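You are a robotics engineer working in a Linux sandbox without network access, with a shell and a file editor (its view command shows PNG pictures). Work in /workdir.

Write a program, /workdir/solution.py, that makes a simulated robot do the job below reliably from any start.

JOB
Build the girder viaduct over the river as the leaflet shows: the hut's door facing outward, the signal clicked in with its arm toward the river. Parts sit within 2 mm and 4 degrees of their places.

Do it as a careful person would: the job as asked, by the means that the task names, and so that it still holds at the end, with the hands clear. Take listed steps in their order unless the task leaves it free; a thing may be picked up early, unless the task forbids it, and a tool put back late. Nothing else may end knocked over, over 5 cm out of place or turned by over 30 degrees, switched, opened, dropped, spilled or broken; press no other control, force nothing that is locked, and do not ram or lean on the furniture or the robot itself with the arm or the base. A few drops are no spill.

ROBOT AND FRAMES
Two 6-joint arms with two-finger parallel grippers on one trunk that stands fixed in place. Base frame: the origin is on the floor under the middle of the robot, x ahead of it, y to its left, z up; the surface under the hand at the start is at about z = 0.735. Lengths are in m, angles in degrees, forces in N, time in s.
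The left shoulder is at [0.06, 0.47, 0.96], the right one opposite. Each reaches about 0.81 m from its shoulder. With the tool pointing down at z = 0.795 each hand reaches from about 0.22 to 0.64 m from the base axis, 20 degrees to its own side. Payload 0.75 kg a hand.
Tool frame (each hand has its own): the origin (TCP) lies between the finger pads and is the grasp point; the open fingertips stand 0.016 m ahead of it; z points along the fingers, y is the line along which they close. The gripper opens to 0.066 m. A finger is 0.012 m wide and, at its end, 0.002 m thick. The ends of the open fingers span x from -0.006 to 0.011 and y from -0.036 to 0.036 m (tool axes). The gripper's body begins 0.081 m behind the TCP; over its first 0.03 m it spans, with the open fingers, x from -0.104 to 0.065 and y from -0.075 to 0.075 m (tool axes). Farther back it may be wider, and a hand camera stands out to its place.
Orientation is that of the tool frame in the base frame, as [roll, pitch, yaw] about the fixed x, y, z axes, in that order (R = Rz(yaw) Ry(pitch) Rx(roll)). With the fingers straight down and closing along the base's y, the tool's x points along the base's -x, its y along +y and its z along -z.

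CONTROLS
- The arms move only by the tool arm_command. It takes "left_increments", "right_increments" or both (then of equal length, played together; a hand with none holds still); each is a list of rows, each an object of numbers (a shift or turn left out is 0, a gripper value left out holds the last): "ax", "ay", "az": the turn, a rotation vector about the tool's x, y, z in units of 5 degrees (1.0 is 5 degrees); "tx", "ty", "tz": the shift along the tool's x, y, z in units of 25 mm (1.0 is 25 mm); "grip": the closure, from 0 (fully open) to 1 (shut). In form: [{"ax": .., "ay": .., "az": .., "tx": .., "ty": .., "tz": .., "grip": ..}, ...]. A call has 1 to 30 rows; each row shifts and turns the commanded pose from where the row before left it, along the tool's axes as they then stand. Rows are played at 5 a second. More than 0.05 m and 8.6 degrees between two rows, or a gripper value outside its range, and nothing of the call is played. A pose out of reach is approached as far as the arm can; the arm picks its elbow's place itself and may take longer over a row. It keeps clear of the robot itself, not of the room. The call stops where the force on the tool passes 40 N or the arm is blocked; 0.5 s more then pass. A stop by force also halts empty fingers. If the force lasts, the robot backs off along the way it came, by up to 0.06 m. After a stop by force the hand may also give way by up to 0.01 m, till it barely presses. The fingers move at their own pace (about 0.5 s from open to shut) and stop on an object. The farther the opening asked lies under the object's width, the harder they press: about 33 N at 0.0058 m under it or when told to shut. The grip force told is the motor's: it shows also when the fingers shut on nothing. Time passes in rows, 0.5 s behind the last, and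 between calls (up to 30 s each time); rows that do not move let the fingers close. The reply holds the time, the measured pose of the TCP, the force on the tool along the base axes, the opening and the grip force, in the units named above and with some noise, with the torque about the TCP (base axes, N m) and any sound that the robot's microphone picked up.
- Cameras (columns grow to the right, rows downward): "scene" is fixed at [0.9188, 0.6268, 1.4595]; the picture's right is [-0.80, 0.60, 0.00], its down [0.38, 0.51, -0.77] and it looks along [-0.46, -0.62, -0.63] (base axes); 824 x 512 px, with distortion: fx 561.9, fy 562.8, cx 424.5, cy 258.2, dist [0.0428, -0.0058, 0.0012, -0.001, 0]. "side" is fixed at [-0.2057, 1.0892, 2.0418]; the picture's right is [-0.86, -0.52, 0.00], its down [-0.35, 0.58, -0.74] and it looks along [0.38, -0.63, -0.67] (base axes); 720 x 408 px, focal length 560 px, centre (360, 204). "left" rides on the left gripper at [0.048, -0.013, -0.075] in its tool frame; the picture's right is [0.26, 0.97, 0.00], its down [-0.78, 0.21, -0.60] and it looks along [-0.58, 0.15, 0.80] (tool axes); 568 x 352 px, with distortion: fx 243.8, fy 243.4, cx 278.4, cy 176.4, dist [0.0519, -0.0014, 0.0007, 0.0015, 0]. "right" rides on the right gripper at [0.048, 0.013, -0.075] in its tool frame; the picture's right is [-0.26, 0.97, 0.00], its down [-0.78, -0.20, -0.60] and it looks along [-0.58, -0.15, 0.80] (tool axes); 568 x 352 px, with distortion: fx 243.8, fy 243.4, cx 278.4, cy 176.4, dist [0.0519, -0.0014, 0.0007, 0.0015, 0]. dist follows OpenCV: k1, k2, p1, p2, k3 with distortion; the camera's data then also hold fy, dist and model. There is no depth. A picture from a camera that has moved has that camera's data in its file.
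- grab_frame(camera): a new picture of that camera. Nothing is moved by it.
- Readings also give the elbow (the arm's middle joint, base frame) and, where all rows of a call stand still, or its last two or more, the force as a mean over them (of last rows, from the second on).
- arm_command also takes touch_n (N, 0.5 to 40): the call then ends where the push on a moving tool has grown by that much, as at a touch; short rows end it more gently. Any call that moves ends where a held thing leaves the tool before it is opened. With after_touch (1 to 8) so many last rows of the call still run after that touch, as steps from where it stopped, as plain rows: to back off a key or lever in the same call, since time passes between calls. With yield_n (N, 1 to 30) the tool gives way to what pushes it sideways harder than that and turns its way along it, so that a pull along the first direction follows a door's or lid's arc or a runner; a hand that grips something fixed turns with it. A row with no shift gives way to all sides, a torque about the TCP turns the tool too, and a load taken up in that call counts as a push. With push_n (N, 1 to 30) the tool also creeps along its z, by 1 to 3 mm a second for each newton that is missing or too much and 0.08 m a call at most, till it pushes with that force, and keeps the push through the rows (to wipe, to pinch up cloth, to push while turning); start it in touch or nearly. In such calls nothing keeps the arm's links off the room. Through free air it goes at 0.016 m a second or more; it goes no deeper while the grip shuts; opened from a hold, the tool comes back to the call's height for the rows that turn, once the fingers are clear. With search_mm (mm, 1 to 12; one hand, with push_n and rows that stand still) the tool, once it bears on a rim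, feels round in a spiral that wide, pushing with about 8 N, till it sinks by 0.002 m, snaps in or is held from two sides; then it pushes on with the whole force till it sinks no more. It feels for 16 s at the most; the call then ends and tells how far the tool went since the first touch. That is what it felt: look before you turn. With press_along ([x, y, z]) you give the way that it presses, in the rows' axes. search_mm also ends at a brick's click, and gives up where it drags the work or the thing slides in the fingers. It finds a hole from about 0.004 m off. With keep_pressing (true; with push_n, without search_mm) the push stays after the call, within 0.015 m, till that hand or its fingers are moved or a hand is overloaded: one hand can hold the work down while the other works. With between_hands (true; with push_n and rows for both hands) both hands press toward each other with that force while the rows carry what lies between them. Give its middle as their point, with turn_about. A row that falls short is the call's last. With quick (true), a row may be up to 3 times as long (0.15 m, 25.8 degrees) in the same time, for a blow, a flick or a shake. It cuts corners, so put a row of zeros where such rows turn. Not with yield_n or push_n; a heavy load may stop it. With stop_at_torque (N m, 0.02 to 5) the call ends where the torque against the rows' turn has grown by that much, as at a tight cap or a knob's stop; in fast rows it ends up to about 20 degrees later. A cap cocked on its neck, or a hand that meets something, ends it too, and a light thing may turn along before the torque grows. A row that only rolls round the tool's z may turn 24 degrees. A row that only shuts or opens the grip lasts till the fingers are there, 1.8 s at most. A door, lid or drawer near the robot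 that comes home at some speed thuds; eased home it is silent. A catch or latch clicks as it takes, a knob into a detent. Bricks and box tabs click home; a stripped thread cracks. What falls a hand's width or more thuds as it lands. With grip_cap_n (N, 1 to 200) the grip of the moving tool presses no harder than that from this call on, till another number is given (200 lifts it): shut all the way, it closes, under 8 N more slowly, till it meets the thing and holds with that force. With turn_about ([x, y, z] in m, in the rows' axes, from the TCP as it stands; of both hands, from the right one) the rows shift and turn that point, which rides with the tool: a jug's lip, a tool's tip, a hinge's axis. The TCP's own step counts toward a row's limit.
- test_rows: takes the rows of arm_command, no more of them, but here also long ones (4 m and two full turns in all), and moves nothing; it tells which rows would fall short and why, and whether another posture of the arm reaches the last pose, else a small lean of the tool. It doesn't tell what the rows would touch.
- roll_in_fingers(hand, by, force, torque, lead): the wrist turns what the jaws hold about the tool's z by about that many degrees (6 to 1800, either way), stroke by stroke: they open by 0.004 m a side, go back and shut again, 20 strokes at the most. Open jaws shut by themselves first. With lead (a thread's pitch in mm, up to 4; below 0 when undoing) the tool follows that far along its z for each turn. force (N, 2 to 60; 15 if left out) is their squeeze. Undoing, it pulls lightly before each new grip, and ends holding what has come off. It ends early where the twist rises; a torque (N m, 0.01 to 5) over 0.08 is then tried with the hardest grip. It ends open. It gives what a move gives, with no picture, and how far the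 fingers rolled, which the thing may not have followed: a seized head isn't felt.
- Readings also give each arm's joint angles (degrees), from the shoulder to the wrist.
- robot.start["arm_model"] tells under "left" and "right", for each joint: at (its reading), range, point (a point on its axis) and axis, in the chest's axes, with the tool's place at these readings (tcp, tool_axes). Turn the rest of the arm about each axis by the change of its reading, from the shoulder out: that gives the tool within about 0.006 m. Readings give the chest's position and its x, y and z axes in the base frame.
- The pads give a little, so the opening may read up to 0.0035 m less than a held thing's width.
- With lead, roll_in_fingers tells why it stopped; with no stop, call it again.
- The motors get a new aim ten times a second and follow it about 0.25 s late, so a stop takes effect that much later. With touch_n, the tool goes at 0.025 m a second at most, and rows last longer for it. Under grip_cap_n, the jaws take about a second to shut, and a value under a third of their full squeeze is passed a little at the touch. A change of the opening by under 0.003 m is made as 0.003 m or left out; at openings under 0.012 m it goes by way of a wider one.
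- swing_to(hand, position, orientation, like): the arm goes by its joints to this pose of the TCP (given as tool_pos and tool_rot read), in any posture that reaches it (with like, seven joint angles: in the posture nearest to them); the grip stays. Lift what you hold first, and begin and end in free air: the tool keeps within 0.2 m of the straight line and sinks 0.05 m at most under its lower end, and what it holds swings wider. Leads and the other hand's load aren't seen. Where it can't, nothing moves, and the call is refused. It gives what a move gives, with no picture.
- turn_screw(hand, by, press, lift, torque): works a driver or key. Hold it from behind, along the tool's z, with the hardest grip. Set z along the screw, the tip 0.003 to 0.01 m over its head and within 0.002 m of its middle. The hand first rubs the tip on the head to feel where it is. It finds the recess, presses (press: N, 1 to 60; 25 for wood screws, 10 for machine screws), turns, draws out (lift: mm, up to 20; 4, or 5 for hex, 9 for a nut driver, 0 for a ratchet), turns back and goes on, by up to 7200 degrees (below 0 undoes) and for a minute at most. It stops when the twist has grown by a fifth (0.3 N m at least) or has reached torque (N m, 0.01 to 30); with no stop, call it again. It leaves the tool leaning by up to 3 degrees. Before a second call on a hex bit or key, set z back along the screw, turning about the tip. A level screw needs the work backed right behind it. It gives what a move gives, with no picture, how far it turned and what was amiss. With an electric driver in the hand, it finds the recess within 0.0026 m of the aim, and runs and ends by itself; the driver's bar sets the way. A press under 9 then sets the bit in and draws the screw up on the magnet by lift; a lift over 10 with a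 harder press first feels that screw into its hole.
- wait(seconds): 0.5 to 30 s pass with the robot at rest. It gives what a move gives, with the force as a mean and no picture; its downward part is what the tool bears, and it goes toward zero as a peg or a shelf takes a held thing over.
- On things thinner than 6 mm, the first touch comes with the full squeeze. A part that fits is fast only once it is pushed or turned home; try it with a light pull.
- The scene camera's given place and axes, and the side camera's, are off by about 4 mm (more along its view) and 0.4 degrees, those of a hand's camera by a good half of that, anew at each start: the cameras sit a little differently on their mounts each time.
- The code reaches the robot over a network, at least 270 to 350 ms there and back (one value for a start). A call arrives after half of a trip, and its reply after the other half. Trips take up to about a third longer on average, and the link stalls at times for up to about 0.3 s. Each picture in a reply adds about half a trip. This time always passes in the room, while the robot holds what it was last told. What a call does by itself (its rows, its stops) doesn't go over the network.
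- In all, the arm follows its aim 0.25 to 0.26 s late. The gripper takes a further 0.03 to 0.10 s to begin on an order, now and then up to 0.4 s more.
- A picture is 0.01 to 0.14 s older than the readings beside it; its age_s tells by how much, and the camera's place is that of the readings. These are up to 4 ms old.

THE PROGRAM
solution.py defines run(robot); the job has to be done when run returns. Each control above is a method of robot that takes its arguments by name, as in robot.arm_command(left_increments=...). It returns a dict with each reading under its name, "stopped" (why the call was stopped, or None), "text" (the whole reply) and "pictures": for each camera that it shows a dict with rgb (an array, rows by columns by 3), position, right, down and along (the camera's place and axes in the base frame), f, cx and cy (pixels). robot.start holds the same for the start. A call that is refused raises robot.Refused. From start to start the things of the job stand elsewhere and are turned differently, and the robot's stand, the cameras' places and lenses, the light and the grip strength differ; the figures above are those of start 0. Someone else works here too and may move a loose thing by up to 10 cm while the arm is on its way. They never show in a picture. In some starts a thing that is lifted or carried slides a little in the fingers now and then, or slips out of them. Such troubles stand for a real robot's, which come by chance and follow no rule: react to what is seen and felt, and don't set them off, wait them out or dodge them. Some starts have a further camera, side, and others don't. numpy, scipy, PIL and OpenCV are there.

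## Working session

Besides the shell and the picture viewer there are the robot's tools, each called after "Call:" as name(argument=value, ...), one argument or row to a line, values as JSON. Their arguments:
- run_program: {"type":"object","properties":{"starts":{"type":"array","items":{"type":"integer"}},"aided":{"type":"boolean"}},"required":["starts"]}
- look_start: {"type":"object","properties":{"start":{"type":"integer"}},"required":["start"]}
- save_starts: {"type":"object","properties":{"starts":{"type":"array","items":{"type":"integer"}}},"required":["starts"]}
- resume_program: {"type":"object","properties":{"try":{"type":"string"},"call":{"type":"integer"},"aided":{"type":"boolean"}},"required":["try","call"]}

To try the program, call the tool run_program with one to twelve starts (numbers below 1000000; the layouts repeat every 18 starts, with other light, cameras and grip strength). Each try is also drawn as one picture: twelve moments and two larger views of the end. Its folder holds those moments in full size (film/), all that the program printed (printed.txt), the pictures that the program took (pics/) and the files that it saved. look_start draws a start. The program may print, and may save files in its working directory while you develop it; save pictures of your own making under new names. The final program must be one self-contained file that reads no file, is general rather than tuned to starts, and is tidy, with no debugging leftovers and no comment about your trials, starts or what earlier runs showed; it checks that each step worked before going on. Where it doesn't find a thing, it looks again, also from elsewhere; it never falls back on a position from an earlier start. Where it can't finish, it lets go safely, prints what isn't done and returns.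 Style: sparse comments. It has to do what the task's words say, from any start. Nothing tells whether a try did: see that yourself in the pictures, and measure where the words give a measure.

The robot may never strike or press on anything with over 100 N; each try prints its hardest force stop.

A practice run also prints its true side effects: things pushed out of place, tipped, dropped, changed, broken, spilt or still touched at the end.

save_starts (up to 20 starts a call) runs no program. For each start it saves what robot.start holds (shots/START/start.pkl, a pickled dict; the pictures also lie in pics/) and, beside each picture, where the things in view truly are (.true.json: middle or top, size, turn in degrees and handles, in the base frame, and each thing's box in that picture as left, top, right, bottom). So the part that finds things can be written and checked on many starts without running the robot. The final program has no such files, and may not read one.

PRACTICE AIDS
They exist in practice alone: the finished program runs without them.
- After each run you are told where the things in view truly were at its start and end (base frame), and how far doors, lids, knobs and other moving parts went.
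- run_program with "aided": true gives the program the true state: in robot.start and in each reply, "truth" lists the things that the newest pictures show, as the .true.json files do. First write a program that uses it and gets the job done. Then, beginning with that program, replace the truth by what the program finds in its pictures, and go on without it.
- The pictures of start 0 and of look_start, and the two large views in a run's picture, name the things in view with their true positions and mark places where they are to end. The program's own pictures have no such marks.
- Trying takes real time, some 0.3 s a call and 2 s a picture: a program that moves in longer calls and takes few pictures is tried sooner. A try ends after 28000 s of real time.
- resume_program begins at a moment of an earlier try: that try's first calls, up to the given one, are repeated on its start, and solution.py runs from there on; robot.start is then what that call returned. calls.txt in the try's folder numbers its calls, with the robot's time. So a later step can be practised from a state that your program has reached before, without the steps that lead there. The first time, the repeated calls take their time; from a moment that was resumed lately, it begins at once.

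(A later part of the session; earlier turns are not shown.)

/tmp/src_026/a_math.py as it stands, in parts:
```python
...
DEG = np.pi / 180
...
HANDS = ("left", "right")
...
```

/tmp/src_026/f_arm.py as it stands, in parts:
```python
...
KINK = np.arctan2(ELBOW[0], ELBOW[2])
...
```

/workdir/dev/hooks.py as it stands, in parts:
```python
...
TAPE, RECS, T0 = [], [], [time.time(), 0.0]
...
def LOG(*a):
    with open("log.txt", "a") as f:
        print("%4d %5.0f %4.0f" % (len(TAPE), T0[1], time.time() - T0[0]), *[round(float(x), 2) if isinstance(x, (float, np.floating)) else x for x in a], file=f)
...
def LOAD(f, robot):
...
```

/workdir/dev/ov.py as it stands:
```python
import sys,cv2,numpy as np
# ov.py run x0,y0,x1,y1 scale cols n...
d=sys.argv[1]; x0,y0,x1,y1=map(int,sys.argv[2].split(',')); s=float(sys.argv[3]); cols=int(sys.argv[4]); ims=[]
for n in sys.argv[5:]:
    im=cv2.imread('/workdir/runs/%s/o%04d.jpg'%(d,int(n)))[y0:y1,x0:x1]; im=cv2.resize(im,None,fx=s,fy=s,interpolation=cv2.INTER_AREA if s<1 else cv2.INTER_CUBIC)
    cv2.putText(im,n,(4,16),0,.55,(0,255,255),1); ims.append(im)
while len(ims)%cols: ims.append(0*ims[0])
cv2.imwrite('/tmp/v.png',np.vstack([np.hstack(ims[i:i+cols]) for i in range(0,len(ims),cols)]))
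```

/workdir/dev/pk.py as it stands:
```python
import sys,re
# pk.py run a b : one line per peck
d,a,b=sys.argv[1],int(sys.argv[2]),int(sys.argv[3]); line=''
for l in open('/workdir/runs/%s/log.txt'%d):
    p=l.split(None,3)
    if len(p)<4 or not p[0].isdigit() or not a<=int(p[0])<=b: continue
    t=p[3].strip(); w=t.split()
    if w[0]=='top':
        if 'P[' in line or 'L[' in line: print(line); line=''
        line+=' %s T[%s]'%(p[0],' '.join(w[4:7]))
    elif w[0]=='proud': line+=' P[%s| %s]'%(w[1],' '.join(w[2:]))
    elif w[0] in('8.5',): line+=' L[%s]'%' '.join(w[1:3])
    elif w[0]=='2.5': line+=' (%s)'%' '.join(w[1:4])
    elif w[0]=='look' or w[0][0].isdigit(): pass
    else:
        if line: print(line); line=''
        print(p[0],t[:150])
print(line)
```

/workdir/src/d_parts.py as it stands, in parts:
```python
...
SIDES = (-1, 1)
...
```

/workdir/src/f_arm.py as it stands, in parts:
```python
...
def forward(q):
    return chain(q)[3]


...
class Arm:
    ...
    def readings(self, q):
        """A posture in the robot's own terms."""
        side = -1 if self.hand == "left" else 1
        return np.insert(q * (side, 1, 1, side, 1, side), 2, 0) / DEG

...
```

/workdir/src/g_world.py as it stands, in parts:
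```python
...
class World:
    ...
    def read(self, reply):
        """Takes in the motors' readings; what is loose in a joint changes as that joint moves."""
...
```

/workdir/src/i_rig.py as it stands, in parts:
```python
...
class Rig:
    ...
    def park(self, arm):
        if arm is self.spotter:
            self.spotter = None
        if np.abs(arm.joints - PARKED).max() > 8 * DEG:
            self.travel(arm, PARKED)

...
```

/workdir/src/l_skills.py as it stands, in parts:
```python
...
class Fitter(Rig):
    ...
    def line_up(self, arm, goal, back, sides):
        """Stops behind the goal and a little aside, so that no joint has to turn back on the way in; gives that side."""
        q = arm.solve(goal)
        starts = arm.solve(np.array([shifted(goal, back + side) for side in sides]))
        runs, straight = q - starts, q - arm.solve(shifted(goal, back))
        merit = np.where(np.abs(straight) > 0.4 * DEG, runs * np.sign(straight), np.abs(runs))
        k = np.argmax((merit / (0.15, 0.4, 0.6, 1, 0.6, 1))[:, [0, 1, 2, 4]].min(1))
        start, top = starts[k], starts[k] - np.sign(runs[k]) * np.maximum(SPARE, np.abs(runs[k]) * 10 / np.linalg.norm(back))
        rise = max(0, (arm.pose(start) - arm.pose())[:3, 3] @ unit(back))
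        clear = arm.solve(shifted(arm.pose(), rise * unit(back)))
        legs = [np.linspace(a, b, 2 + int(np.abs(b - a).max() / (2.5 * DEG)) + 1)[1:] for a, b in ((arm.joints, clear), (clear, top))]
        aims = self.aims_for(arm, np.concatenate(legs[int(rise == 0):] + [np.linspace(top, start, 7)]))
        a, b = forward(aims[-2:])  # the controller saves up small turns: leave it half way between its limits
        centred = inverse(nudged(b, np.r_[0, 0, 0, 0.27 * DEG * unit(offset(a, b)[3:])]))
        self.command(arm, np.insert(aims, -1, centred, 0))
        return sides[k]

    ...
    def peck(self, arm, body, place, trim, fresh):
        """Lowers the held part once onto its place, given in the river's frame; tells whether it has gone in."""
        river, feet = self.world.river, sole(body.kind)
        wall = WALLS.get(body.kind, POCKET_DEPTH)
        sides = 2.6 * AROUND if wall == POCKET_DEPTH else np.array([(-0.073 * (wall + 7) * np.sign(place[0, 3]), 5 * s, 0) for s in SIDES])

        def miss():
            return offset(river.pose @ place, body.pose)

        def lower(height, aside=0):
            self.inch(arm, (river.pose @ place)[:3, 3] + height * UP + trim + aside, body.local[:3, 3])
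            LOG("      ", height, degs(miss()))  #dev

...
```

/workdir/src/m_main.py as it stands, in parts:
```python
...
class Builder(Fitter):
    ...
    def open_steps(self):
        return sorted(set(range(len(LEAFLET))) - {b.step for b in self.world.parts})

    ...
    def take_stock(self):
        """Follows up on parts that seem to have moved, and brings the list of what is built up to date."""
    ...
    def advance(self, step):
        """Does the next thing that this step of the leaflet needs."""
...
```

```bash
cd /workdir && cat dev/jt.py; python dev/jt.py 026_start36 left 970 1009; python dev/jt.py 026_start36 left 726 766
```

```text
exec(open('/workdir/dev/lib.py').read())
# jt.py run hand a b : commanded vs measured joints
run,hand,a,b=sys.argv[1],sys.argv[2],int(sys.argv[3]),int(sys.argv[4])
st,T=pickle.load(open(D+f'runs/{run}/tape.pkl','rb'))[:2]
arm=Arm(hand,st); cmd=forward(arm.joints); prev=arm.joints; pc=arm.joints
for i,(n,k,r) in enumerate(T[:b],1):
    if n=='grab_frame': continue
    arm.read(r)
    if n=='arm_command' and hand+'_increments' in k:
        rows=k[hand+'_increments']
        for row in rows:
            d=np.array([row.get(x,0) for x in ROW]); cmd=cmd@frame(Rotation.from_rotvec(d[3:]*5*DEG).as_matrix(),d[:3]*25)
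        if r['stopped'] or 'out of reach' in r['text']: cmd=forward(arm.joints)
        q=inverse(cmd)
        if i>=a: print(i,len(rows),'q',np.round(arm.joints/DEG).astype(int),'dcmd',(q-pc)/DEG,'dq',(arm.joints-prev)/DEG,'lag',(q-arm.joints)/DEG,'z %.1f'%forward(arm.joints)[2,3], r['stopped'] or '')
        pc=q; prev=arm.joints
970 2 q [-24  61  42 -53  61  97] dcmd [ 0.    0.05  0.99 -0.46 -0.63  0.95] dq [ 0.   -0.26  0.78 -0.79 -0.68  1.22] lag [-0.31 -1.13  1.59  0.23 -0.83  0.08] z -98.6 
971 16 q [-24  63  34 -50  66  91] dcmd [-0.01  0.74 -7.7   2.97  4.45 -6.28] dq [ 0.09  1.67 -7.9   3.    4.62 -6.58] lag [-0.41 -2.06  1.78  0.19 -0.99  0.38] z -76.7 
976 4 q [-24  62  37 -51  64  93] dcmd [-0.08 -0.45  3.03 -0.96 -1.72  2.15] dq [-0.1  -0.66  3.47 -0.71 -1.89  1.99] lag [-0.38 -1.85  1.35 -0.05 -0.82  0.55] z -88.6 
977 1 q [-24  62  37 -51  64  93] dcmd [-0.07 -0.01  0.4  -0.14 -0.29  0.28] dq [-0.08 -0.02  0.18 -0.07 -0.19  0.16] lag [-0.37 -1.85  1.56 -0.12 -0.93  0.68] z -89.3 
978 2 q [-24  62  39 -51  63  94] dcmd [ 0.   -0.13  1.07 -0.38 -0.59  0.82] dq [-0.03 -0.21  1.38 -0.43 -0.64  0.93] lag [-0.35 -1.77  1.25 -0.08 -0.88  0.57] z -94.4 
979 1 q [-24  62  39 -51  63  94] dcmd [ 0.    0.01  0.29 -0.12 -0.19  0.26] dq [-0.04  0.03  0.12 -0.09 -0.17  0.25] lag [-0.31 -1.79  1.42 -0.11 -0.9   0.59] z -95.2 
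984 2 q [-24  62  40 -51  62  95] dcmd [ 0.   -0.03  0.93 -0.38 -0.56  0.8 ] dq [-0.02 -0.41  1.23 -0.4  -0.6   0.93] lag [-0.29 -1.41  1.11 -0.09 -0.86  0.45] z -97.2 
989 2 q [-24  62  40 -52  62  95] dcmd [ 0.    0.04  0.82 -0.37 -0.53  0.78] dq [-0.01  0.09  0.21 -0.18 -0.33  0.41] lag [-0.28 -1.46  1.73 -0.29 -1.06  0.82] z -99.0 
990 2 q [-24  61  42 -53  61  97] dcmd [ 0.    0.06  1.11 -0.52 -0.71  1.06] dq [-0.01 -0.3   1.71 -0.88 -1.    1.47] lag [-0.27 -1.1   1.12  0.08 -0.77  0.41] z -104.0 
995 1 q [-24  61  42 -53  61  97] dcmd [ 0.    0.01  0.26 -0.12 -0.16  0.25] dq [-0.01 -0.11  0.25 -0.11 -0.13  0.27] lag [-0.26 -0.98  1.13  0.06 -0.8   0.39] z -104.0 
1000 1 q [-24  61  42 -53  61  97] dcmd [ 0.    0.01  0.34 -0.16 -0.21  0.32] dq [-0.02 -0.11  0.27 -0.11 -0.23  0.21] lag [-0.24 -0.86  1.21  0.   -0.78  0.5 ] z -104.1 
1005 16 q [-24  63  33 -50  66  91] dcmd [ 0.19  0.89 -8.98  3.17  5.1  -6.88] dq [ 0.33  2.23 -9.22  3.02  5.22 -6.5 ] lag [-0.39 -2.2   1.45  0.15 -0.9   0.11] z -80.5 
727 17 q [-24  62  35 -49  66  90] dcmd [ 11.11  10.7  -22.65  -1.57  -0.85   8.04] dq [ 10.71  11.83 -25.38  -1.65   0.06   7.02] lag [-0.06 -0.91  3.03 -0.16 -1.46  1.02] z -75.6 
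730 11 q [-24  64  33 -49  66  90] dcmd [-0.12  0.13 -1.8   0.58 -0.15 -0.68] dq [ 0.3   1.88 -1.75  0.36 -0.06 -0.31] lag [-0.48 -2.66  2.97  0.06 -1.54  0.64] z -86.9 
731 1 q [-24  64  33 -49  66  90] dcmd [-0.09 -0.09  0.27 -0.05 -0.19  0.09] dq [-0.02 -0.11  0.19 -0.02 -0.16  0.05] lag [-0.56 -2.64  3.06  0.04 -1.57  0.68] z -86.7 
732 2 q [-24  64  34 -49  65  91] dcmd [-0.1  -0.32  1.35 -0.36 -0.75  0.8 ] dq [-0.07 -0.07  1.21 -0.34 -0.65  0.75] lag [-0.58 -2.89  3.2   0.02 -1.67  0.73] z -92.4 
733 1 q [-24  63  35 -50  65  91] dcmd [-0.03 -0.19  0.56 -0.13 -0.26  0.29] dq [-0.11 -0.39  1.15 -0.11 -0.53  0.39] lag [-0.5  -2.69  2.6  -0.   -1.4   0.62] z -94.7 
734 1 q [-24  63  36 -49  65  91] dcmd [ 0.    0.01  0.24 -0.1  -0.17  0.22] dq [-0.11 -0.06  0.19  0.18 -0.17 -0.01] lag [-0.4  -2.62  2.66 -0.29 -1.4   0.85] z -95.6 
737 2 q [-24  63  37 -50  64  92] dcmd [ 0.   -0.14  1.04 -0.35 -0.58  0.78] dq [-0.02 -0.41  1.61 -0.2  -0.88  0.87] lag [-0.37 -2.35  2.09 -0.43 -1.1   0.75] z -100.2 
740 1 q [-24  63  37 -50  64  92] dcmd [ 0.    0.01  0.28 -0.11 -0.19  0.25] dq [-0.01 -0.06  0.15 -0.08 -0.04  0.29] lag [-0.36 -2.28  2.21 -0.46 -1.24  0.71] z -100.3 
741 2 q [-24  63  38 -50  63  93] dcmd [ 0.    0.04  0.72 -0.31 -0.48  0.66] dq [-0.   -0.1   0.65 -0.36 -0.5   0.64] lag [-0.35 -2.13  2.28 -0.41 -1.22  0.73] z -102.2 
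742 15 q [-24  64  33 -49  67  90] dcmd [ 0.25  0.88 -4.76  1.29  2.86 -2.96] dq [ 0.38  1.52 -5.55  1.    3.29 -3.24] lag [-0.49 -2.77  3.07 -0.13 -1.65  1.01] z -88.5 
745 1 q [-24  64  33 -49  66  90] dcmd [-0.12 -0.06 -0.01  0.05 -0.04 -0.14] dq [-0.1  -0.27  0.5  -0.17 -0.33  0.14] lag [-0.5  -2.56  2.56  0.08 -1.37  0.72] z -88.0 
746 1 q [-24  64  33 -49  66  90] dcmd [-0.02 -0.05  0.6  -0.19 -0.37  0.45] dq [-0.08 -0.03  0.24 -0.09 -0.35  0.26] lag [-0.44 -2.58  2.91 -0.02 -1.39  0.91] z -88.8 
747 2 q [-24  64  35 -50  65  91] dcmd [ 0.   -0.41  1.74 -0.49 -0.86  1.13] dq [-0.   -0.23  1.7  -0.35 -0.79  0.99] lag [-0.43 -2.75  2.95 -0.16 -1.46  1.05] z -95.7 
748 1 q [-24  64  35 -50  65  91] dcmd [ 0.   -0.09  0.32 -0.09 -0.15  0.2 ] dq [-0.02 -0.02  0.37 -0.1  -0.12  0.21] lag [-0.41 -2.82  2.89 -0.15 -1.49  1.04] z -97.5 
751 1 q [-24  63  36 -50  65  92] dcmd [ 0.    0.02  0.33 -0.13 -0.23  0.3 ] dq [-0.01 -0.39  1.02 -0.24 -0.53  0.6 ] lag [-0.4  -2.4   2.2  -0.04 -1.19  0.74] z -98.6 
754 1 q [-24  63  37 -50  64  92] dcmd [ 0.    0.04  0.59 -0.25 -0.4   0.54] dq [-0.01 -0.02  0.13 -0.1  -0.08  0.37] lag [-0.39 -2.35  2.67 -0.18 -1.51  0.92] z -98.9 
755 2 q [-24  63  38 -51  63  93] dcmd [ 0.    0.07  1.02 -0.44 -0.69  0.95] dq [-0.02 -0.28  1.53 -0.59 -1.    1.09] lag [-0.37 -1.99  2.16 -0.03 -1.2   0.78] z -103.5 
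758 1 q [-24  63  38 -51  63  94] dcmd [ 0.    0.02  0.41 -0.18 -0.27  0.38] dq [-0.02 -0.01 -0.1  -0.03 -0.04  0.19] lag [-0.35 -1.96  2.67 -0.18 -1.43  0.98] z -102.7 
759 7 q [-24  62  38 -49  65  91] dcmd [-0.04 -2.03 -1.75  1.9   2.62 -3.33] dq [-0.09 -1.5  -0.19  1.42  1.72 -2.58] lag [-0.29 -2.49  1.11  0.3  -0.53  0.23] z -88.4 
762 13 q [-24  63  33 -49  66  90] dcmd [ 0.22  2.13 -4.26 -0.25  0.53 -0.59] dq [ 0.29  1.78 -4.54  0.18  0.5  -0.78] lag [-0.36 -2.14  1.39 -0.12 -0.5   0.42] z -80.7 
```

```bash
cd /workdir && ls runs/026_start36/o09[89]*.jpg runs/026_start36/o100*.jpg; python dev/ov.py 026_start36 150,0,1000,560 0.9 2 986 988 1002 1004
```

```text
runs/026_start36/o0981.jpg
runs/026_start36/o0983.jpg
runs/026_start36/o0986.jpg
runs/026_start36/o0988.jpg
runs/026_start36/o0992.jpg
runs/026_start36/o0994.jpg
runs/026_start36/o0997.jpg
runs/026_start36/o0999.jpg
runs/026_start36/o1002.jpg
runs/026_start36/o1004.jpg
runs/026_start36/o1007.jpg
runs/026_start36/o1009.jpg
```

```bash
cd /workdir && cat > /tmp/e4.py <<'EOF'
import sys
sys.path.insert(0,"dev"); from ed import sub
sub("l_skills.py","np.array([(-0.073 * (wall + 7) * np.sign(place[0, 3]), 5 * s, 0) for s in SIDES])","np.array([(-0.073 * (wall + 7) * np.sign(place[0, 3]), v, 0) for v in range(-5, 6)])")
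sub("l_skills.py","""        start, top = starts[k], starts[k]""","""        LOG("   side", sides[k], "runs", runs[k] / DEG, "straight", straight / DEG)  #dev
        start, top = starts[k], starts[k]""")
EOF
python /tmp/e4.py; ls exp; cat exp/$(ls -t exp | head -1); cat dev/build.py; grep -n "dumped" runs/026_start36/log.txt runs/026_start48/log.txt runs/026_start42/log.txt | cut -c1-70 | tr '\n' ';'
```

```text
e1.py
e10.py
e11.py
e2.py
e20.py
e3.py
e4.py
e5.py
e6.py
e7.py
e8.py
e9.py
def run(robot):
    b = LOAD("024_start31/s4", robot); w = b.world
    b.advance(4); body = b.held(); arm = body.arm; other = b.other(arm)
    mid = np.array([w.board.pose[0, 3] - 140, 0, MAT + 150])
    best = None
    for yaw in range(0, 360, 15):
        for pitch in (-30, 0, 30):
            for roll in (-30, 0, 30):
                P = frame(rot(2, yaw * DEG) @ rot(1, pitch * DEG) @ rot(0, roll * DEG), mid); q = arm.solve(P @ inv(body.local))
                if leeway(q) < 10 * DEG: continue
                qs = []
                for eye, at in (((0, 105, 10), (0, 0, 8)), ((45, 85, -30), (45, 0, 3)), ((140, 25, -10), (61, 0, 6))):
                    opts = []
                    for sx in SIDES:
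                      for sy in SIDES:
                        e, a = apply(P, np.array([eye, at], float) * (sx, sy, 1)); z = unit(a - e); x = unit(np.cross(z, UP)); R = np.c_[x, np.cross(z, x), z] @ rot(2, np.arange(12) * 30 * DEG)
                        Q = other.solve(frame(R @ rot(0, -22 * DEG), np.tile(e, (12, 1))) @ inv(other.camera.local)); opts += [(leeway(u), u) for u in Q if leeway(u) > 4 * DEG]
                    qs.append([u for _, u in sorted(opts, key=lambda o: -o[0])])
                score = min(map(len, qs))
                if best is None or score > best[0]: best = score, q, qs
    LOG("best", best[0]); b.travel(arm, best[1]); b.check(arm, body, 1, 3)
    for qs in best[2]:
        terrain = b.terrain(); shape = probe(other.hand, 66)
        for u in qs:
            if not b.blocked(other, u[None], terrain, shape, 1)[0] and b.route(other, u, terrain, shape):
                b.travel(other, u, grip=66); w.loosen(body, 1, 2); b.look(other.hand, body); break
        else: LOG("no view")
import glob,sys,re
final='final' in sys.argv
src=''.join(open(f).read() for f in sorted(glob.glob('/workdir/src/*.py')))
if final:
    src=''.join(l for l in src.splitlines(True) if not l.rstrip().endswith('#dev'))
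else:
    src+=open('/workdir/dev/hooks.py').read()
    for a in sys.argv[1:]: src+='\n'+open(a).read()
    src+='\nrun=wrapped(run)\n'
open('/workdir/solution.py','w').write(src); compile(src,'solution.py','exec'); print(len(src.splitlines()),'lines')
runs/026_start36/log.txt:18:  56   157  183 dumped s0;runs/026_start36/log.txt:64: 136   356  427 dumped s1;runs/026_start36/log.txt:88: 183   462  550 dumped s2;runs/026_start36/log.txt:112: 234   589  701 dumped s3;runs/026_start36/log.txt:131: 264   658  777 dumped s4;runs/026_start36/log.txt:193: 346   797  995 dumped s5;runs/026_start36/log.txt:232: 402   909 1122 dumped s6;runs/026_start36/log.txt:282: 475  1082 1356 dumped s7;runs/026_start36/log.txt:325: 527  1161 1453 dumped s8;runs/026_start36/log.txt:359: 576  1260 1560 dumped s9;runs/026_start36/log.txt:382: 609  1329 1631 dumped s10;runs/026_start36/log.txt:420: 693  1554 1864 dumped s11;runs/026_start36/log.txt:1224:1915  3528 4139 dumped s12;runs/026_start36/log.txt:1265:1971  3620 4244 dumped s13;runs/026_start36/log.txt:1297:2041  3785 4419 dumped s14;runs/026_start36/log.txt:1327:2098  3919 4566 dumped s15;runs/026_start48/log.txt:17:  55   157  485 dumped s0;runs/026_start48/log.txt:36:  82   229  558 dumped s1;runs/026_start48/log.txt:56: 110   283  621 dumped s2;runs/026_start48/log.txt:80: 162   414  794 dumped s3;runs/026_start48/log.txt:113: 237   597 1030 dumped s4;runs/026_start48/log.txt:177: 327   760 1230 dumped s5;runs/026_start48/log.txt:196: 354   812 1279 dumped s6;runs/026_start48/log.txt:219: 386   869 1326 dumped s7;runs/026_start48/log.txt:277: 461  1001 1481 dumped s8;runs/026_start48/log.txt:313: 513  1105 1589 dumped s9;runs/026_start42/log.txt:18:  55   154  360 dumped s0;runs/026_start42/log.txt:65: 121   297  521 dumped s1;runs/026_start42/log.txt:92: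 174   431  689 dumped s2;runs/026_start42/log.txt:116: 224   552  841 dumped s3;runs/026_start42/log.txt:142: 262   627  930 dumped s4;runs/026_start42/log.txt:161: 292   693 1003 dumped s5;runs/026_start42/log.txt:181: 320   748 1066 dumped s6;runs/026_start42/log.txt:241: 401   890 1241 dumped s7;runs/026_start42/log.txt:264: 432   941 1293 dumped s8;runs/026_start42/log.txt:288: 465  1004 1351 dumped s9;runs/026_start42/log.txt:314: 500  1067 1423 dumped s10;runs/026_start42/log.txt:593: 901  1862 2338 dumped s11;runs/026_start42/log.txt:626: 965  2010 2469 dumped s12;runs/026_start42/log.txt:659:1011  2090 2560 dumped s13;runs/026_start42/log.txt:678:1040  2154 2617 dumped s14;runs/026_start42/log.txt:701:1072  2215 2676 dumped s15;
```

View /tmp/v.png

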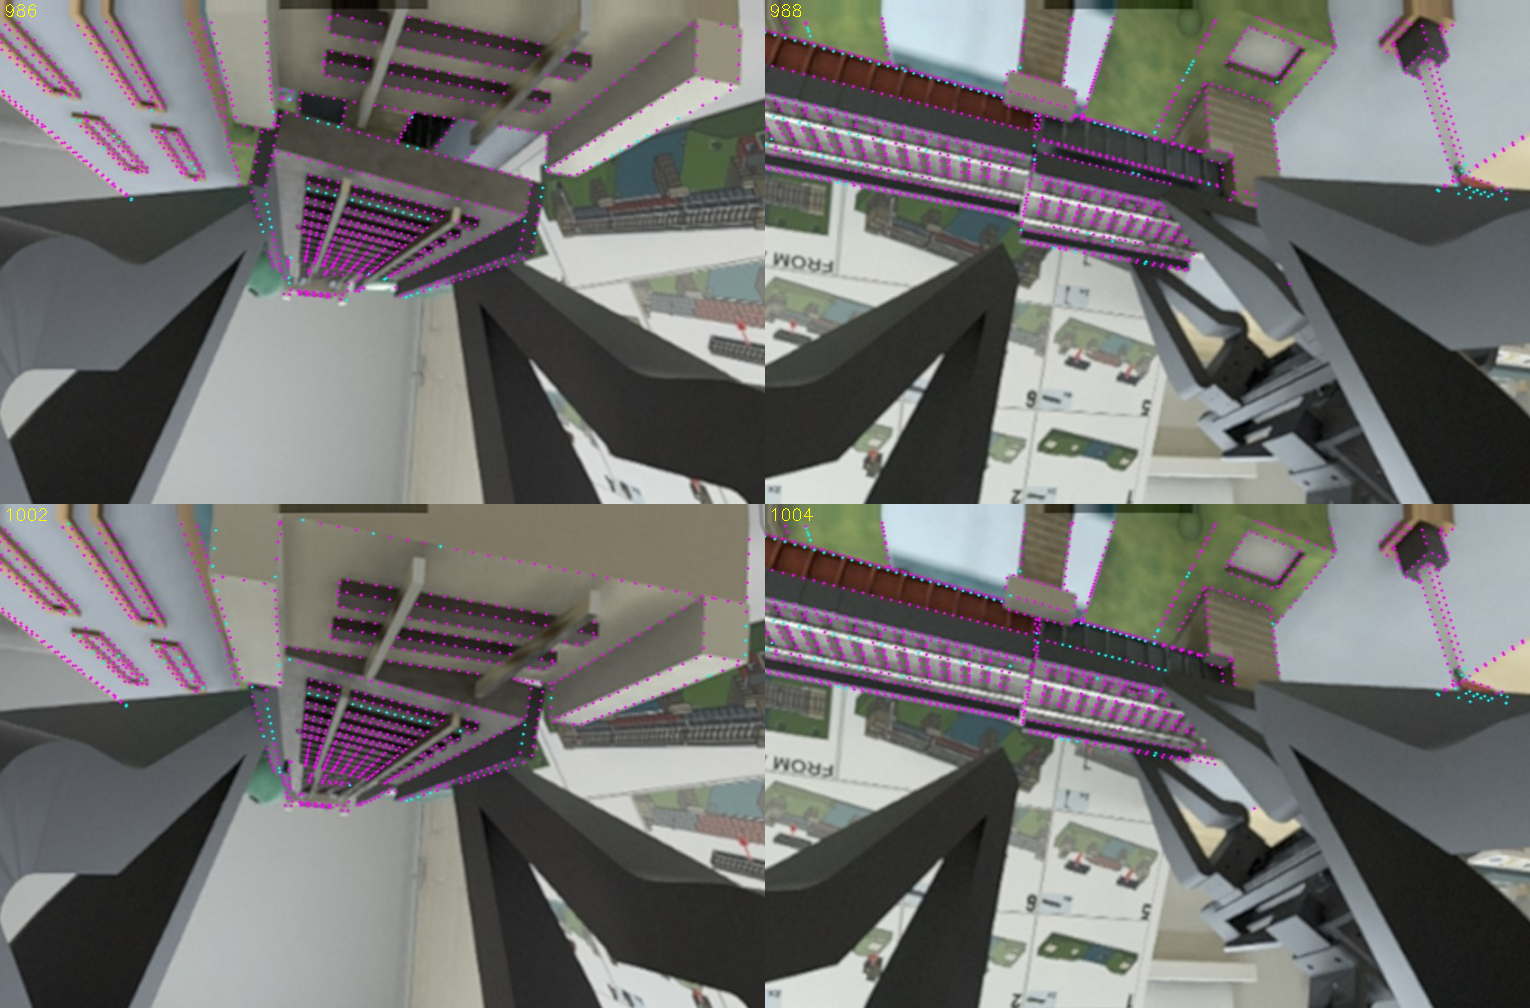

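```bash
cd /workdir && cat > exp/e21.py <<'EOF'
def run(robot):
    b = LOAD("026_start36/s11", robot); w = b.world
    for n in range(8):
        try:
            b.take_stock()
            if b.open_steps()[0] > 12: break
            b.advance(b.open_steps()[0])
        except Trouble as t: LOG("TROUBLE", t)
EOF
python dev/build.py exp/e21.py
```

```text
2599 lines
```

Call:
resume_program(
  try="026_start36",
  call=693,
)

```text
start 36: the program ran to its end; ended at 1974 s after 257 calls; force stops 0; side effects: none; picture: runs/027_start36/film.png
truly, at the start (base frame, m): tall pier middle [0.504, 0.39, 0.748], turned -85.0 degrees; low pier middle [0.608, 0.317, 0.772], turned 1.0 degrees; abutment middle [0.635, -0.29, 0.78], turned 90.0 degrees; abutment middle [0.572, -0.402, 0.78], turned 165.0 degrees; long girder middle [0.445, -0.05, 0.757], turned -90.0 degrees; short girder middle [0.402, 0.051, 0.757], turned -76.0 degrees; short girder middle [0.419, -0.155, 0.757], turned -84.0 degrees; long girder middle [0.493, -0.05, 0.757], turned -90.0 degrees; short girder middle [0.502, 0.238, 0.757], turned 71.0 degrees; short girder middle [0.721, -0.335, 0.757], turned -67.0 degrees; long track deck middle [0.442, 0.243, 0.75], turned -90.0 degrees; short track deck middle [0.472, -0.328, 0.75], turned -90.0 degrees; short track deck middle [0.444, -0.412, 0.75], turned -179.0 degrees; brick hut middle [0.726, 0.212, 0.765], turned -17.0 degrees; semaphore signal middle [0.54, 0.198, 0.798], turned -90.0 degrees; river scene middle [0.605, -0.05, 0.766], turned -90.0 degrees
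truly, at the end (base frame, m): tall pier middle [0.605, 0.012, 0.784], turned 90.0 degrees; low pier middle [0.605, -0.112, 0.792], turned -90.0 degrees; abutment middle [0.605, -0.208, 0.81], turned -90.0 degrees; abutment middle [0.605, 0.108, 0.81], turned 90.0 degrees; long girder middle [0.619, -0.05, 0.827], turned -90.0 degrees; short girder middle [0.591, 0.057, 0.827], turned -90.0 degrees; short girder middle [0.619, -0.157, 0.827], turned 90.0 degrees; long girder middle [0.591, -0.05, 0.827], turned -90.0 degrees; short girder middle [0.619, 0.057, 0.827], turned 90.0 degrees; short girder middle [0.591, -0.157, 0.827], turned 90.0 degrees; long track deck middle [0.604, -0.05, 0.84], turned -90.0 degrees; short track deck middle [0.604, 0.057, 0.84], turned 90.0 degrees; short track deck middle [0.604, -0.157, 0.84], turned 90.0 degrees; brick hut middle [0.726, 0.212, 0.765], turned -17.0 degrees; semaphore signal middle [0.54, 0.198, 0.798], turned -90.0 degrees; river scene middle [0.605, -0.05, 0.766], turned -90.0 degrees
```

```bash
cd /workdir; python dev/pk.py 027_start36 0 2400 | cut -c1-220 | head -70
```

```text
0 PLAN [11] short deck  r w44 c[22, 0, 5] > l w44 c[-11, 0, 6] > lean 6 tilt 50 lee 5 elb 39 gap 7 cost 26.5
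4 side [ 1.9  1.  -0.4] runs [-0.8  1.5  1.8 -0.7 -3.4  0.6] straight [-0.8  1.9  1.2 -0.7 -3.1  0.5]
9 shut 42.9 44 [-0.3  0.8  0.5] 36.0
12 PLAN [11] short deck  r w43 c[22, 0, 4] > l w44 c[-11, 0, 6] > lean 6 tilt 50 lee 5 elb 39 gap 7 cost 25.5
20 side [-1.9  1.  -0.4] runs [-3.3  5.4 -3.3 -0.8 -3.7 -0.7] straight [-3.3  4.9 -2.4 -0.9 -4.  -0.4]
27 shut 42.9 44.0 [0.3 0.3 0.4] 62.0
33 PLAN [11] short deck  l w43 c[-11, 0, 6] > lean 6 tilt 50 lee 5 elb 39 gap 7 cost 13.7
36 side [-1.  -1.4 -0. ] runs [ 0.2  1.5  0.7 -0.9 -1.3  2. ] straight [ 0.   1.4  1.  -1.  -1.5  2. ]
 37 T[0.2 0.6 0.1] L[-1.7 0.9] (-0.4 0.3 2.5) P[2.46| -0.4 -0.0 2.2 -0.1 0.6 -0.3]
50 IN short deck after 1 trim [-0.2  0.1  0. ]
54 verified short deck 1
54 misfit -0.6 0.2 0.0 -0.3 0.1 -0.1
54 dumped s12
54 PLAN [12] short deck  r w44 c[-11, 0, 6] > lean 0 tilt 30 lee 13 elb 44 gap 7 cost 8.4
59 side [-0.9 -1.9  0.7] runs [ 0.2  0.5  3.4  0.1 -3.9  0.2] straight [-0.   0.2  3.8 -0.  -4.1  0. ]
64 shut 43.2 44 [-0.1 -0.8 -0.2] 36.0
67 PLAN [12] short deck  r w43 c[-11, 0, 6] > lean 3 tilt 30 lee 11 elb 42 gap 7 cost 6.3
71 side [-2.   1.4  0. ] runs [-0.2  1.4  0.9  0.3 -1.9 -1.3] straight [ 0.   0.9  2.   0.3 -2.5 -1.4]
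 72 T[0.5 -0.7 0.2] L[-2.8 -0.2] (1.7 0.2 6.5)
83 side [-2.   1.4  0. ] runs [-0.2  1.4  0.9  0.3 -1.9 -1.3] straight [ 0.   0.9  2.   0.3 -2.5 -1.4]
 86 T[0.5 -0.2 0.3] L[-2.1 -0.1] (0.2 0.0 6.8)
100 side [-2.   1.4  0. ] runs [-0.2  1.4  0.9  0.3 -1.9 -1.3] straight [ 0.   0.9  1.9  0.4 -2.5 -1.4]
 105 T[0.3 -0.2 0.4]
105 side [-2.   1.4  0. ] runs [-0.2  1.4  0.8  0.3 -1.9 -1.3] straight [ 0.   0.9  1.9  0.4 -2.4 -1.4]
 106 T[-0.1 -0.3 0.0]
107 side [-2.   1.4  0. ] runs [-0.2  1.5  0.8  0.3 -1.9 -1.3] straight [ 0.   0.9  1.9  0.4 -2.4 -1.4]
 112 T[0.1 -0.5 -0.0] L[-2.3 -0.7] (-0.2 -0.3 6.7)
127 side [-2.   1.4  0. ] runs [-0.2  1.5  0.8  0.3 -1.9 -1.3] straight [ 0.   0.9  1.9  0.4 -2.4 -1.4]
 132 T[0.2 -0.4 -0.1] L[-1.6 -1.1] (0.5 -0.4 6.6)
147 side [-2.   1.4  0. ] runs [-0.2  1.5  0.8  0.3 -1.9 -1.3] straight [ 0.   0.9  1.9  0.4 -2.4 -1.4]
 152 T[0.0 0.0 0.0] L[-3.1 -0.1] (0.1 0.3 6.5)
167 side [-2.   1.4  0. ] runs [-0.2  1.5  0.8  0.3 -1.9 -1.3] straight [ 0.   0.9  1.9  0.4 -2.4 -1.4]
 172 T[0.1 -0.1 -0.2] L[-3.0 -0.1] (-0.1 0.5 6.5)
187 side [-2.   1.4  0. ] runs [-0.2  1.5  0.8  0.3 -1.9 -1.3] straight [ 0.   0.9  1.8  0.4 -2.4 -1.4]
 192 T[-0.0 -0.4 -0.0] L[-1.8 -0.3] (-0.7 0.1 5.2)
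207 side [-2.   1.4  0. ] runs [-0.2  1.5  0.8  0.3 -1.9 -1.3] straight [ 0.   0.9  1.8  0.4 -2.4 -1.4]
 212 T[-0.0 -0.2 -0.1] L[-2.3 -0.5] (0.6 -0.1 6.8)
227 side [-2.   1.4  0. ] runs [-0.2  1.5  0.8  0.3 -1.9 -1.3] straight [ 0.   1.   1.8  0.4 -2.4 -1.4]
 232 T[-0.3 0.0 -0.1] L[-0.0 0.3] (0.0 0.1 4.3) P[2.64| -0.2 -0.3 2.6 -0.1 -0.0 0.4]
251 IN short deck after 10 trim [-0.5 -0.1  0. ]
257 verified short deck 1
257 misfit -0.6 0.2 0.1 0.5 0.1 0.2
257 dumped s13
257 end, MB 225 cpu 55.35 {'arm_command': 299, 'wait': 118, 'grab_frame': 54}
```

```bash
cd /workdir && sed -n '/^ 147/,/^ 192/p' runs/027_start36/log.txt | grep -v look | cut -c1-150; python dev/jt.py 027_start36 right 147 187;  sed -n '/^  36/,/^  50/p' runs/027_start36/log.txt | grep -v look | cut -c1-150; python dev/jt.py 027_start36 left 36 50
```

```text
 147  1824  327        2.5 0.5 -0.4 6.6 0.2 -0.5 0.1
 147  1824  327    side [-2.   1.4  0. ] runs [-0.2  1.5  0.8  0.3 -1.9 -1.3] straight [ 0.   0.9  1.9  0.4 -2.4 -1.4]
 152  1832  338    top -1.8 0.8 24.1 0.0 0.0 0.0
 153  1834  340        20.5 -1.0 1.1 22.1 0.0 -0.4 0.1
 154  1835  341        17.5 -1.2 0.7 18.5 0.0 -0.5 0.2
 155  1836  342        14.5 -2.1 0.3 13.1 -0.1 -0.5 0.2
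 156  1837  343        11.5 -2.4 0.5 11.8 0.0 -0.5 0.4
 161  1843  350        8.5 -3.1 -0.1 8.1 -0.2 -0.3 0.4
 166  1849  358        6 -1.9 0.1 6.8 0.1 -0.4 0.4
 167  1850  361        2.5 0.1 0.3 6.5 0.6 -0.7 0.3
 167  1850  361    side [-2.   1.4  0. ] runs [-0.2  1.5  0.8  0.3 -1.9 -1.3] straight [ 0.   0.9  1.9  0.4 -2.4 -1.4]
 172  1858  372    top -1.8 1.2 24.5 0.1 -0.1 -0.2
 173  1860  374        20.5 -1.2 1.2 24.1 0.1 -0.4 0.0
 174  1861  375        17.5 -1.2 0.5 18.2 0.0 -0.6 0.3
 175  1862  376        14.5 -2.6 0.2 13.0 0.0 -0.4 0.4
 176  1863  377        11.5 -2.6 0.4 11.9 0.0 -0.5 0.5
 181  1869  385        8.5 -3.0 -0.1 6.6 -0.1 -0.1 0.4
 186  1875  399        6 -2.1 0.3 6.9 0.4 -0.3 0.5
 187  1876  401        2.5 -0.1 0.5 6.5 0.9 -0.4 0.2
 187  1876  401    side [-2.   1.4  0. ] runs [-0.2  1.5  0.8  0.3 -1.9 -1.3] straight [ 0.   0.9  1.8  0.4 -2.4 -1.4]
147 2 q [ 17  56  43  37  74 104] dcmd [-0.01  0.4  -0.01  0.07 -0.31 -0.25] dq [-0.02  0.02 -0.    0.13 -0.34 -0.08] lag [ 0.11  2.17 -0.08 -0.58 -0.28  0.21] z -88.2 
148 12 q [ 17  55  42  36  76 106] dcmd [ 0.2  -1.77 -1.41 -0.43  2.31  2.06] dq [ 0.23 -1.14 -1.39 -0.61  2.33  2.  ] lag [ 0.08  1.54 -0.11 -0.39 -0.29  0.28] z -70.0 
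153 2 q [ 17  55  42  36  75 105] dcmd [-0.    0.11  0.58  0.11 -0.56 -0.43] dq [ 0.03  0.09  0.3  -0.07 -0.61 -0.58] lag [ 0.05  1.56  0.17 -0.22 -0.24  0.43] z -72.6 
154 2 q [ 17  55  43  36  75 105] dcmd [-0.02  0.    0.92  0.15 -0.73 -0.58] dq [-0.03  0.08  0.54  0.08 -0.51 -0.48] lag [ 0.06  1.49  0.55 -0.15 -0.45  0.34] z -76.2 
155 2 q [ 17  55  44  37  74 104] dcmd [-0.01  0.1   0.57  0.12 -0.54 -0.43] dq [ 0.02 -0.04  1.07  0.06 -0.88 -0.5 ] lag [ 0.03  1.63  0.05 -0.1  -0.11  0.41] z -81.6 
156 1 q [ 17  55  44  37  74 104] dcmd [-0.03  0.23  0.    0.04 -0.17 -0.16] dq [-0.01  0.01  0.28  0.14 -0.23 -0.38] lag [ 0.01  1.84 -0.23 -0.2  -0.05  0.63] z -83.0 
161 2 q [ 17  55  44  37  73 104] dcmd [-0.07  0.42 -0.    0.08 -0.3  -0.32] dq [-0.02  0.2   0.32  0.05 -0.21 -0.16] lag [-0.04  2.07 -0.55 -0.17 -0.14  0.48] z -86.8 
166 2 q [ 17  55  44  37  73 104] dcmd [-0.07  0.39 -0.    0.07 -0.27 -0.3 ] dq [-0.11  0.31 -0.24  0.32 -0.13 -0.16] lag [-0.01  2.14 -0.31 -0.42 -0.28  0.34] z -88.1 
167 2 q [ 16  55  44  37  73 103] dcmd [-0.06  0.49 -0.01  0.09 -0.36 -0.35] dq [-0.15  0.15 -0.04  0.45 -0.45 -0.44] lag [ 0.08  2.48 -0.28 -0.77 -0.19  0.43] z -88.5 
168 12 q [ 17  54  42  37  75 106] dcmd [ 0.33 -1.92 -1.72 -0.66  2.66  2.52] dq [ 0.36 -1.11 -1.67 -0.97  2.55  2.45] lag [ 0.05  1.67 -0.33 -0.46 -0.08  0.49] z -69.8 
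173 2 q [ 17  54  43  36  75 105] dcmd [-0.04  0.07  0.72  0.13 -0.61 -0.52] dq [-0.01 -0.04  0.23 -0.05 -0.35 -0.35] lag [ 0.02  1.78  0.15 -0.28 -0.34  0.32] z -70.7 
174 2 q [ 17  54  43  36  74 105] dcmd [-0.03  0.12  1.04  0.19 -0.92 -0.74] dq [-0.02  0.17  0.74 -0.   -0.82 -0.77] lag [ 0.01  1.73  0.45 -0.08 -0.44  0.36] z -76.6 
175 2 q [ 17  55  44  37  74 104] dcmd [-0.    0.15  0.44  0.1  -0.47 -0.37] dq [-0.01  0.07  0.87  0.21 -0.62 -0.53] lag [ 0.01  1.8   0.02 -0.19 -0.29  0.52] z -81.8 
176 1 q [ 17  55  44  37  73 104] dcmd [-0.04  0.26  0.    0.05 -0.19 -0.19] dq [ 0.03  0.03  0.14  0.01 -0.19 -0.16] lag [-0.05  2.03 -0.12 -0.15 -0.29  0.49] z -82.9 
181 2 q [ 17  55  45  37  73 104] dcmd [-0.08  0.45 -0.    0.08 -0.31 -0.34] dq [-0.08  0.51  0.06  0.2  -0.16 -0.12] lag [-0.06  1.97 -0.19 -0.27 -0.43  0.27] z -88.2 
186 1 q [ 17  55  45  37  73 103] dcmd [-0.08  0.25  0.    0.05 -0.16 -0.22] dq [-0.07  0.02  0.05  0.26 -0.26 -0.36] lag [-0.07  2.2  -0.24 -0.48 -0.33  0.41] z -88.1 
187 2 q [ 17  55  44  38  73 103] dcmd [-0.08  0.51 -0.01  0.1  -0.35 -0.38] dq [-0.17  0.28 -0.28  0.48 -0.23 -0.16] lag [ 0.02  2.42  0.03 -0.86 -0.45  0.19] z -88.5 
  36  1649   98    side [-1.  -1.4 -0. ] runs [ 0.2  1.5  0.7 -0.9 -1.3  2. ] straight [ 0.   1.4  1.  -1.  -1.5  2. ]
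  37  1653  101    top -2.4 -1.5 22.8 0.2 0.6 0.1
  38  1654  102        20.5 -2.3 -1.2 21.3 0.3 0.5 0.1
  39  1655  103        17.5 -1.1 0.5 17.5 0.3 0.4 0.1
  40  1656  104        14.5 -1.4 0.9 11.5 0.4 0.8 0.2
  41  1657  105        11.5 -1.6 0.4 11.3 0.3 0.6 -0.0
  44  1660  109        8.5 -1.7 0.9 7.5 0.3 0.7 -0.2
  47  1664  114        6 -0.6 0.4 7.3 0.1 0.4 -0.1
  48  1665  116        2.5 -0.4 0.3 2.5 0.1 0.5 -0.2Traceback (most recent call last):
  File "/workdir/dev/jt.py", line 5, in <module>
    arm=Arm(hand,st); cmd=forward(arm.joints); prev=arm.joints; pc=arm.joints
  File "/workdir/src/f_arm.py", line 85, in __init__
    self.camera = Rigid(inv(self.pose()) @ given_pose(start["pictures"][hand]), self)
                                                      ~~~~~~~~~~~~~~~~~^^^^^^
KeyError: 'left'
```

```bash
cd /workdir && cat > /tmp/e5.py <<'EOF'
import sys
sys.path.insert(0,"dev"); from ed import sub
sub("l_skills.py","""        k = np.argmax((merit / (0.15, 0.4, 0.6, 1, 0.6, 1))[:, [0, 1, 2, 4]].min(1))
""","""        k = np.argmax((merit[:, [0, 1, 2, 4]] / (0.15, 0.4, max(0.6, 0.35 / np.sin((q[2] - KINK) / 2)), 0.6)).min(1))
""")
EOF
python /tmp/e5.py; python dev/build.py exp/e21.py
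```

```text
2599 lines
```

Call:
resume_program(
  try="026_start36",
  call=693,
)

```text
start 36: the program ran to its end; ended at 1755 s after 101 calls; force stops 0; side effects: none; picture: runs/028_start36/film.png
truly, at the start (base frame, m): tall pier middle [0.504, 0.39, 0.748], turned -85.0 degrees; low pier middle [0.608, 0.317, 0.772], turned 1.0 degrees; abutment middle [0.635, -0.29, 0.78], turned 90.0 degrees; abutment middle [0.572, -0.402, 0.78], turned 165.0 degrees; long girder middle [0.445, -0.05, 0.757], turned -90.0 degrees; short girder middle [0.402, 0.051, 0.757], turned -76.0 degrees; short girder middle [0.419, -0.155, 0.757], turned -84.0 degrees; long girder middle [0.493, -0.05, 0.757], turned -90.0 degrees; short girder middle [0.502, 0.238, 0.757], turned 71.0 degrees; short girder middle [0.721, -0.335, 0.757], turned -67.0 degrees; long track deck middle [0.442, 0.243, 0.75], turned -90.0 degrees; short track deck middle [0.472, -0.328, 0.75], turned -90.0 degrees; short track deck middle [0.444, -0.412, 0.75], turned -179.0 degrees; brick hut middle [0.726, 0.212, 0.765], turned -17.0 degrees; semaphore signal middle [0.54, 0.198, 0.798], turned -90.0 degrees; river scene middle [0.605, -0.05, 0.766], turned -90.0 degrees
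truly, at the end (base frame, m): tall pier middle [0.605, 0.012, 0.784], turned 90.0 degrees; low pier middle [0.605, -0.112, 0.792], turned -90.0 degrees; abutment middle [0.605, -0.208, 0.81], turned -90.0 degrees; abutment middle [0.605, 0.108, 0.81], turned 90.0 degrees; long girder middle [0.618, -0.05, 0.827], turned -90.0 degrees; short girder middle [0.591, 0.057, 0.827], turned -90.0 degrees; short girder middle [0.619, -0.157, 0.827], turned 90.0 degrees; long girder middle [0.59, -0.05, 0.827], turned -90.0 degrees; short girder middle [0.619, 0.057, 0.827], turned 90.0 degrees; short girder middle [0.591, -0.158, 0.827], turned 90.0 degrees; long track deck middle [0.604, -0.05, 0.84], turned -90.0 degrees; short track deck middle [0.605, 0.057, 0.84], turned 90.0 degrees; short track deck middle [0.604, -0.157, 0.84], turned 90.0 degrees; brick hut middle [0.726, 0.212, 0.765], turned -17.0 degrees; semaphore signal middle [0.54, 0.198, 0.798], turned -90.0 degrees; river scene middle [0.605, -0.05, 0.766], turned -90.0 degrees
```

```bash
cd /workdir; python dev/pk.py 028_start36 0 2400 | grep -v " side " | cut -c1-220 | head -70; grep side runs/028_start36/log.txt | cut -c18-150 | uniq | head -12
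```

```text
0 PLAN [11] short deck  r w44 c[22, 0, 5] > l w44 c[-11, 0, 6] > lean 6 tilt 50 lee 5 elb 39 gap 7 cost 26.5
9 shut 42.9 44 [-0.6  1.1  0.7] 36.0
12 PLAN [11] short deck  r w43 c[22, 0, 5] > l w44 c[-11, 0, 6] > lean 6 tilt 50 lee 5 elb 39 gap 7 cost 25.5
27 shut 42.9 44.0 [ 0.3  0.  -0. ] 62.0
33 PLAN [11] short deck  l w43 c[-11, 0, 6] > lean 6 tilt 50 lee 5 elb 38 gap 7 cost 14.1
 37 T[0.1 0.6 0.0] L[-1.4 0.1] (-1.4 0.7 3.0) P[3.4| -1.3 0.7 2.7 0.4 0.9 0.3] P[2.18| -1.1 0.0 1.8 0.1 0.9 0.3]
53 IN short deck after 1 trim [-0.2  0.1  0. ]
57 verified short deck 1
57 misfit 0.3 -0.2 -0.1 -0.2 0.1 0.2
57 dumped s12
57 PLAN [12] short deck  r w44 c[-11, 0, 6] > lean 0 tilt 30 lee 13 elb 45 gap 7 cost 8.4
67 shut 43.2 44 [-0.1  0.4 -0.8] 36.0
70 PLAN [12] short deck  r w43 c[-12, 0, 6] > lean 3 tilt 29 lee 12 elb 42 gap 7 cost 5.9
 75 T[0.2 -0.0 0.3]
 84 T[0.3 -0.2 0.2] L[-0.9 -0.3] (-0.7 -0.5 2.6) P[2.56| -0.6 -0.5 2.3 0.3 0.1 0.3]
97 IN short deck after 2 trim [-0.2 -0.1  0. ]
101 verified short deck 1
101 misfit -0.6 -0.6 0.2 0.3 0.2 0.4
101 dumped s13
101 end, MB 233 cpu 27.96 {'arm_command': 155, 'wait': 28, 'grab_frame': 16}

  side [ 1.9  1.  -0.4] runs [-0.8  1.5  1.8 -0.7 -3.4  0.6] straight [-0.8  1.9  1.2 -0.7 -3.1  0.5]
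  side [-1.9  1.  -0.4] runs [-3.3  5.4 -3.4 -0.8 -3.7 -0.7] straight [-3.4  4.9 -2.4 -0.9 -4.  -0.4]
  side [ 0.  -1.4 -0. ] runs [ 0.1  1.1  1.4 -1.1 -1.6  2.3] straight [ 0.   1.4  0.9 -1.  -1.5  2. ]
  side [-0.9 -1.9  0.7] runs [ 0.2  0.5  3.4  0.1 -3.9  0.2] straight [-0.   0.2  3.9 -0.  -4.1  0. ]
  side [-1.   1.4  0. ] runs [-0.1  1.1  1.6  0.3 -2.2 -1.5] straight [ 0.   0.9  2.   0.3 -2.5 -1.4]
  side [-1.   1.4  0. ] runs [-0.1  1.1  1.6  0.3 -2.2 -1.5] straight [ 0.   0.9  2.   0.4 -2.5 -1.4]
```

```bash
cd /workdir && cat > exp/e22.py <<'EOF'
def run(robot):
    b = LOAD("026_start36/s11", robot); w = b.world
    b.read(robot.start)
    for arm in b.arms.values():
        b.park(arm)
    for arm in b.arms.values():
        q = np.array([0, 45, 3, 20, 60, 10]) * DEG; T = forward(q)
        r = robot.swing_to(hand=arm.hand, position=((T[:3, 3] + arm.shoulder) / 1000).tolist(), like=arm.readings(q).tolist(),
            orientation=Rotation.from_matrix(T[:3, :3]).as_euler("xyz", degrees=True).tolist())
        b.read(r); arm.aim = arm.arrival = arm.joints
        LOG(r[arm.hand + "_joint angles"], arm.readings(arm.joints), arm.flipped, r["stopped"])
        for n in range(2):
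            try: b.park(arm)
            except Trouble as t: LOG("TROUBLE", t)
            r = TAPE[-1][2]; LOG(TAPE[-1][0], r[arm.hand + "_joint angles"], arm.readings(arm.joints), arm.flipped, r["stopped"])
    LOG(max(np.abs(np.array(r[h + "_joint angles"]) - b.arms[h].readings(b.arms[h].joints)).max() for h in HANDS))
EOF
python dev/build.py exp/e22.py
```

```text
2607 lines
```

Call:
resume_program(
  try="026_start36",
  call=693,
)

```text
start 36: the program ran to its end; ended at 1563 s after 3 calls; force stops 0; side effects: none; picture: runs/029_start36/film.png
truly, at the start (base frame, m): tall pier middle [0.504, 0.39, 0.748], turned -85.0 degrees; low pier middle [0.608, 0.317, 0.772], turned 1.0 degrees; abutment middle [0.635, -0.29, 0.78], turned 90.0 degrees; abutment middle [0.572, -0.402, 0.78], turned 165.0 degrees; long girder middle [0.445, -0.05, 0.757], turned -90.0 degrees; short girder middle [0.402, 0.051, 0.757], turned -76.0 degrees; short girder middle [0.419, -0.155, 0.757], turned -84.0 degrees; long girder middle [0.493, -0.05, 0.757], turned -90.0 degrees; short girder middle [0.502, 0.238, 0.757], turned 71.0 degrees; short girder middle [0.721, -0.335, 0.757], turned -67.0 degrees; long track deck middle [0.442, 0.243, 0.75], turned -90.0 degrees; short track deck middle [0.472, -0.328, 0.75], turned -90.0 degrees; short track deck middle [0.444, -0.412, 0.75], turned -179.0 degrees; brick hut middle [0.726, 0.212, 0.765], turned -17.0 degrees; semaphore signal middle [0.54, 0.198, 0.798], turned -90.0 degrees; river scene middle [0.605, -0.05, 0.766], turned -90.0 degrees
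truly, at the end (base frame, m): tall pier middle [0.605, 0.012, 0.784], turned 90.0 degrees; low pier middle [0.605, -0.112, 0.792], turned -90.0 degrees; abutment middle [0.605, -0.208, 0.81], turned -90.0 degrees; abutment middle [0.605, 0.108, 0.81], turned 90.0 degrees; long girder middle [0.618, -0.05, 0.827], turned -90.0 degrees; short girder middle [0.591, 0.057, 0.827], turned -90.0 degrees; short girder middle [0.618, -0.157, 0.827], turned 90.0 degrees; long girder middle [0.59, -0.05, 0.827], turned -90.0 degrees; short girder middle [0.619, 0.057, 0.827], turned 90.0 degrees; short girder middle [0.591, -0.158, 0.827], turned 90.0 degrees; long track deck middle [0.604, -0.05, 0.84], turned -90.0 degrees; short track deck middle [0.472, -0.328, 0.75], turned -90.0 degrees; short track deck middle [0.444, -0.412, 0.75], turned -179.0 degrees; brick hut middle [0.726, 0.212, 0.765], turned -17.0 degrees; semaphore signal middle [0.54, 0.198, 0.798], turned -90.0 degrees; green club t-shirt middle [0.534, -0.58, 0.765], its own corners (two of the hem, then the upper outer ends) [[0.456, -0.559, 0.737], [0.522, -0.609, 0.74], [0.521, -0.666, 0.736], [0.478, -0.491, 0.736]], the middle of its top edge [0.632, -0.605, 0.744], 18% lying open
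 = time.time(); r = f(**k); t = time.time() - t; T0[1] = r.get("clock", T0[1])
                         ~^^^^^
    return self._answer()
           ~~~~~~~~~~~~^^
Refused: it found no way there; nothing moved
```

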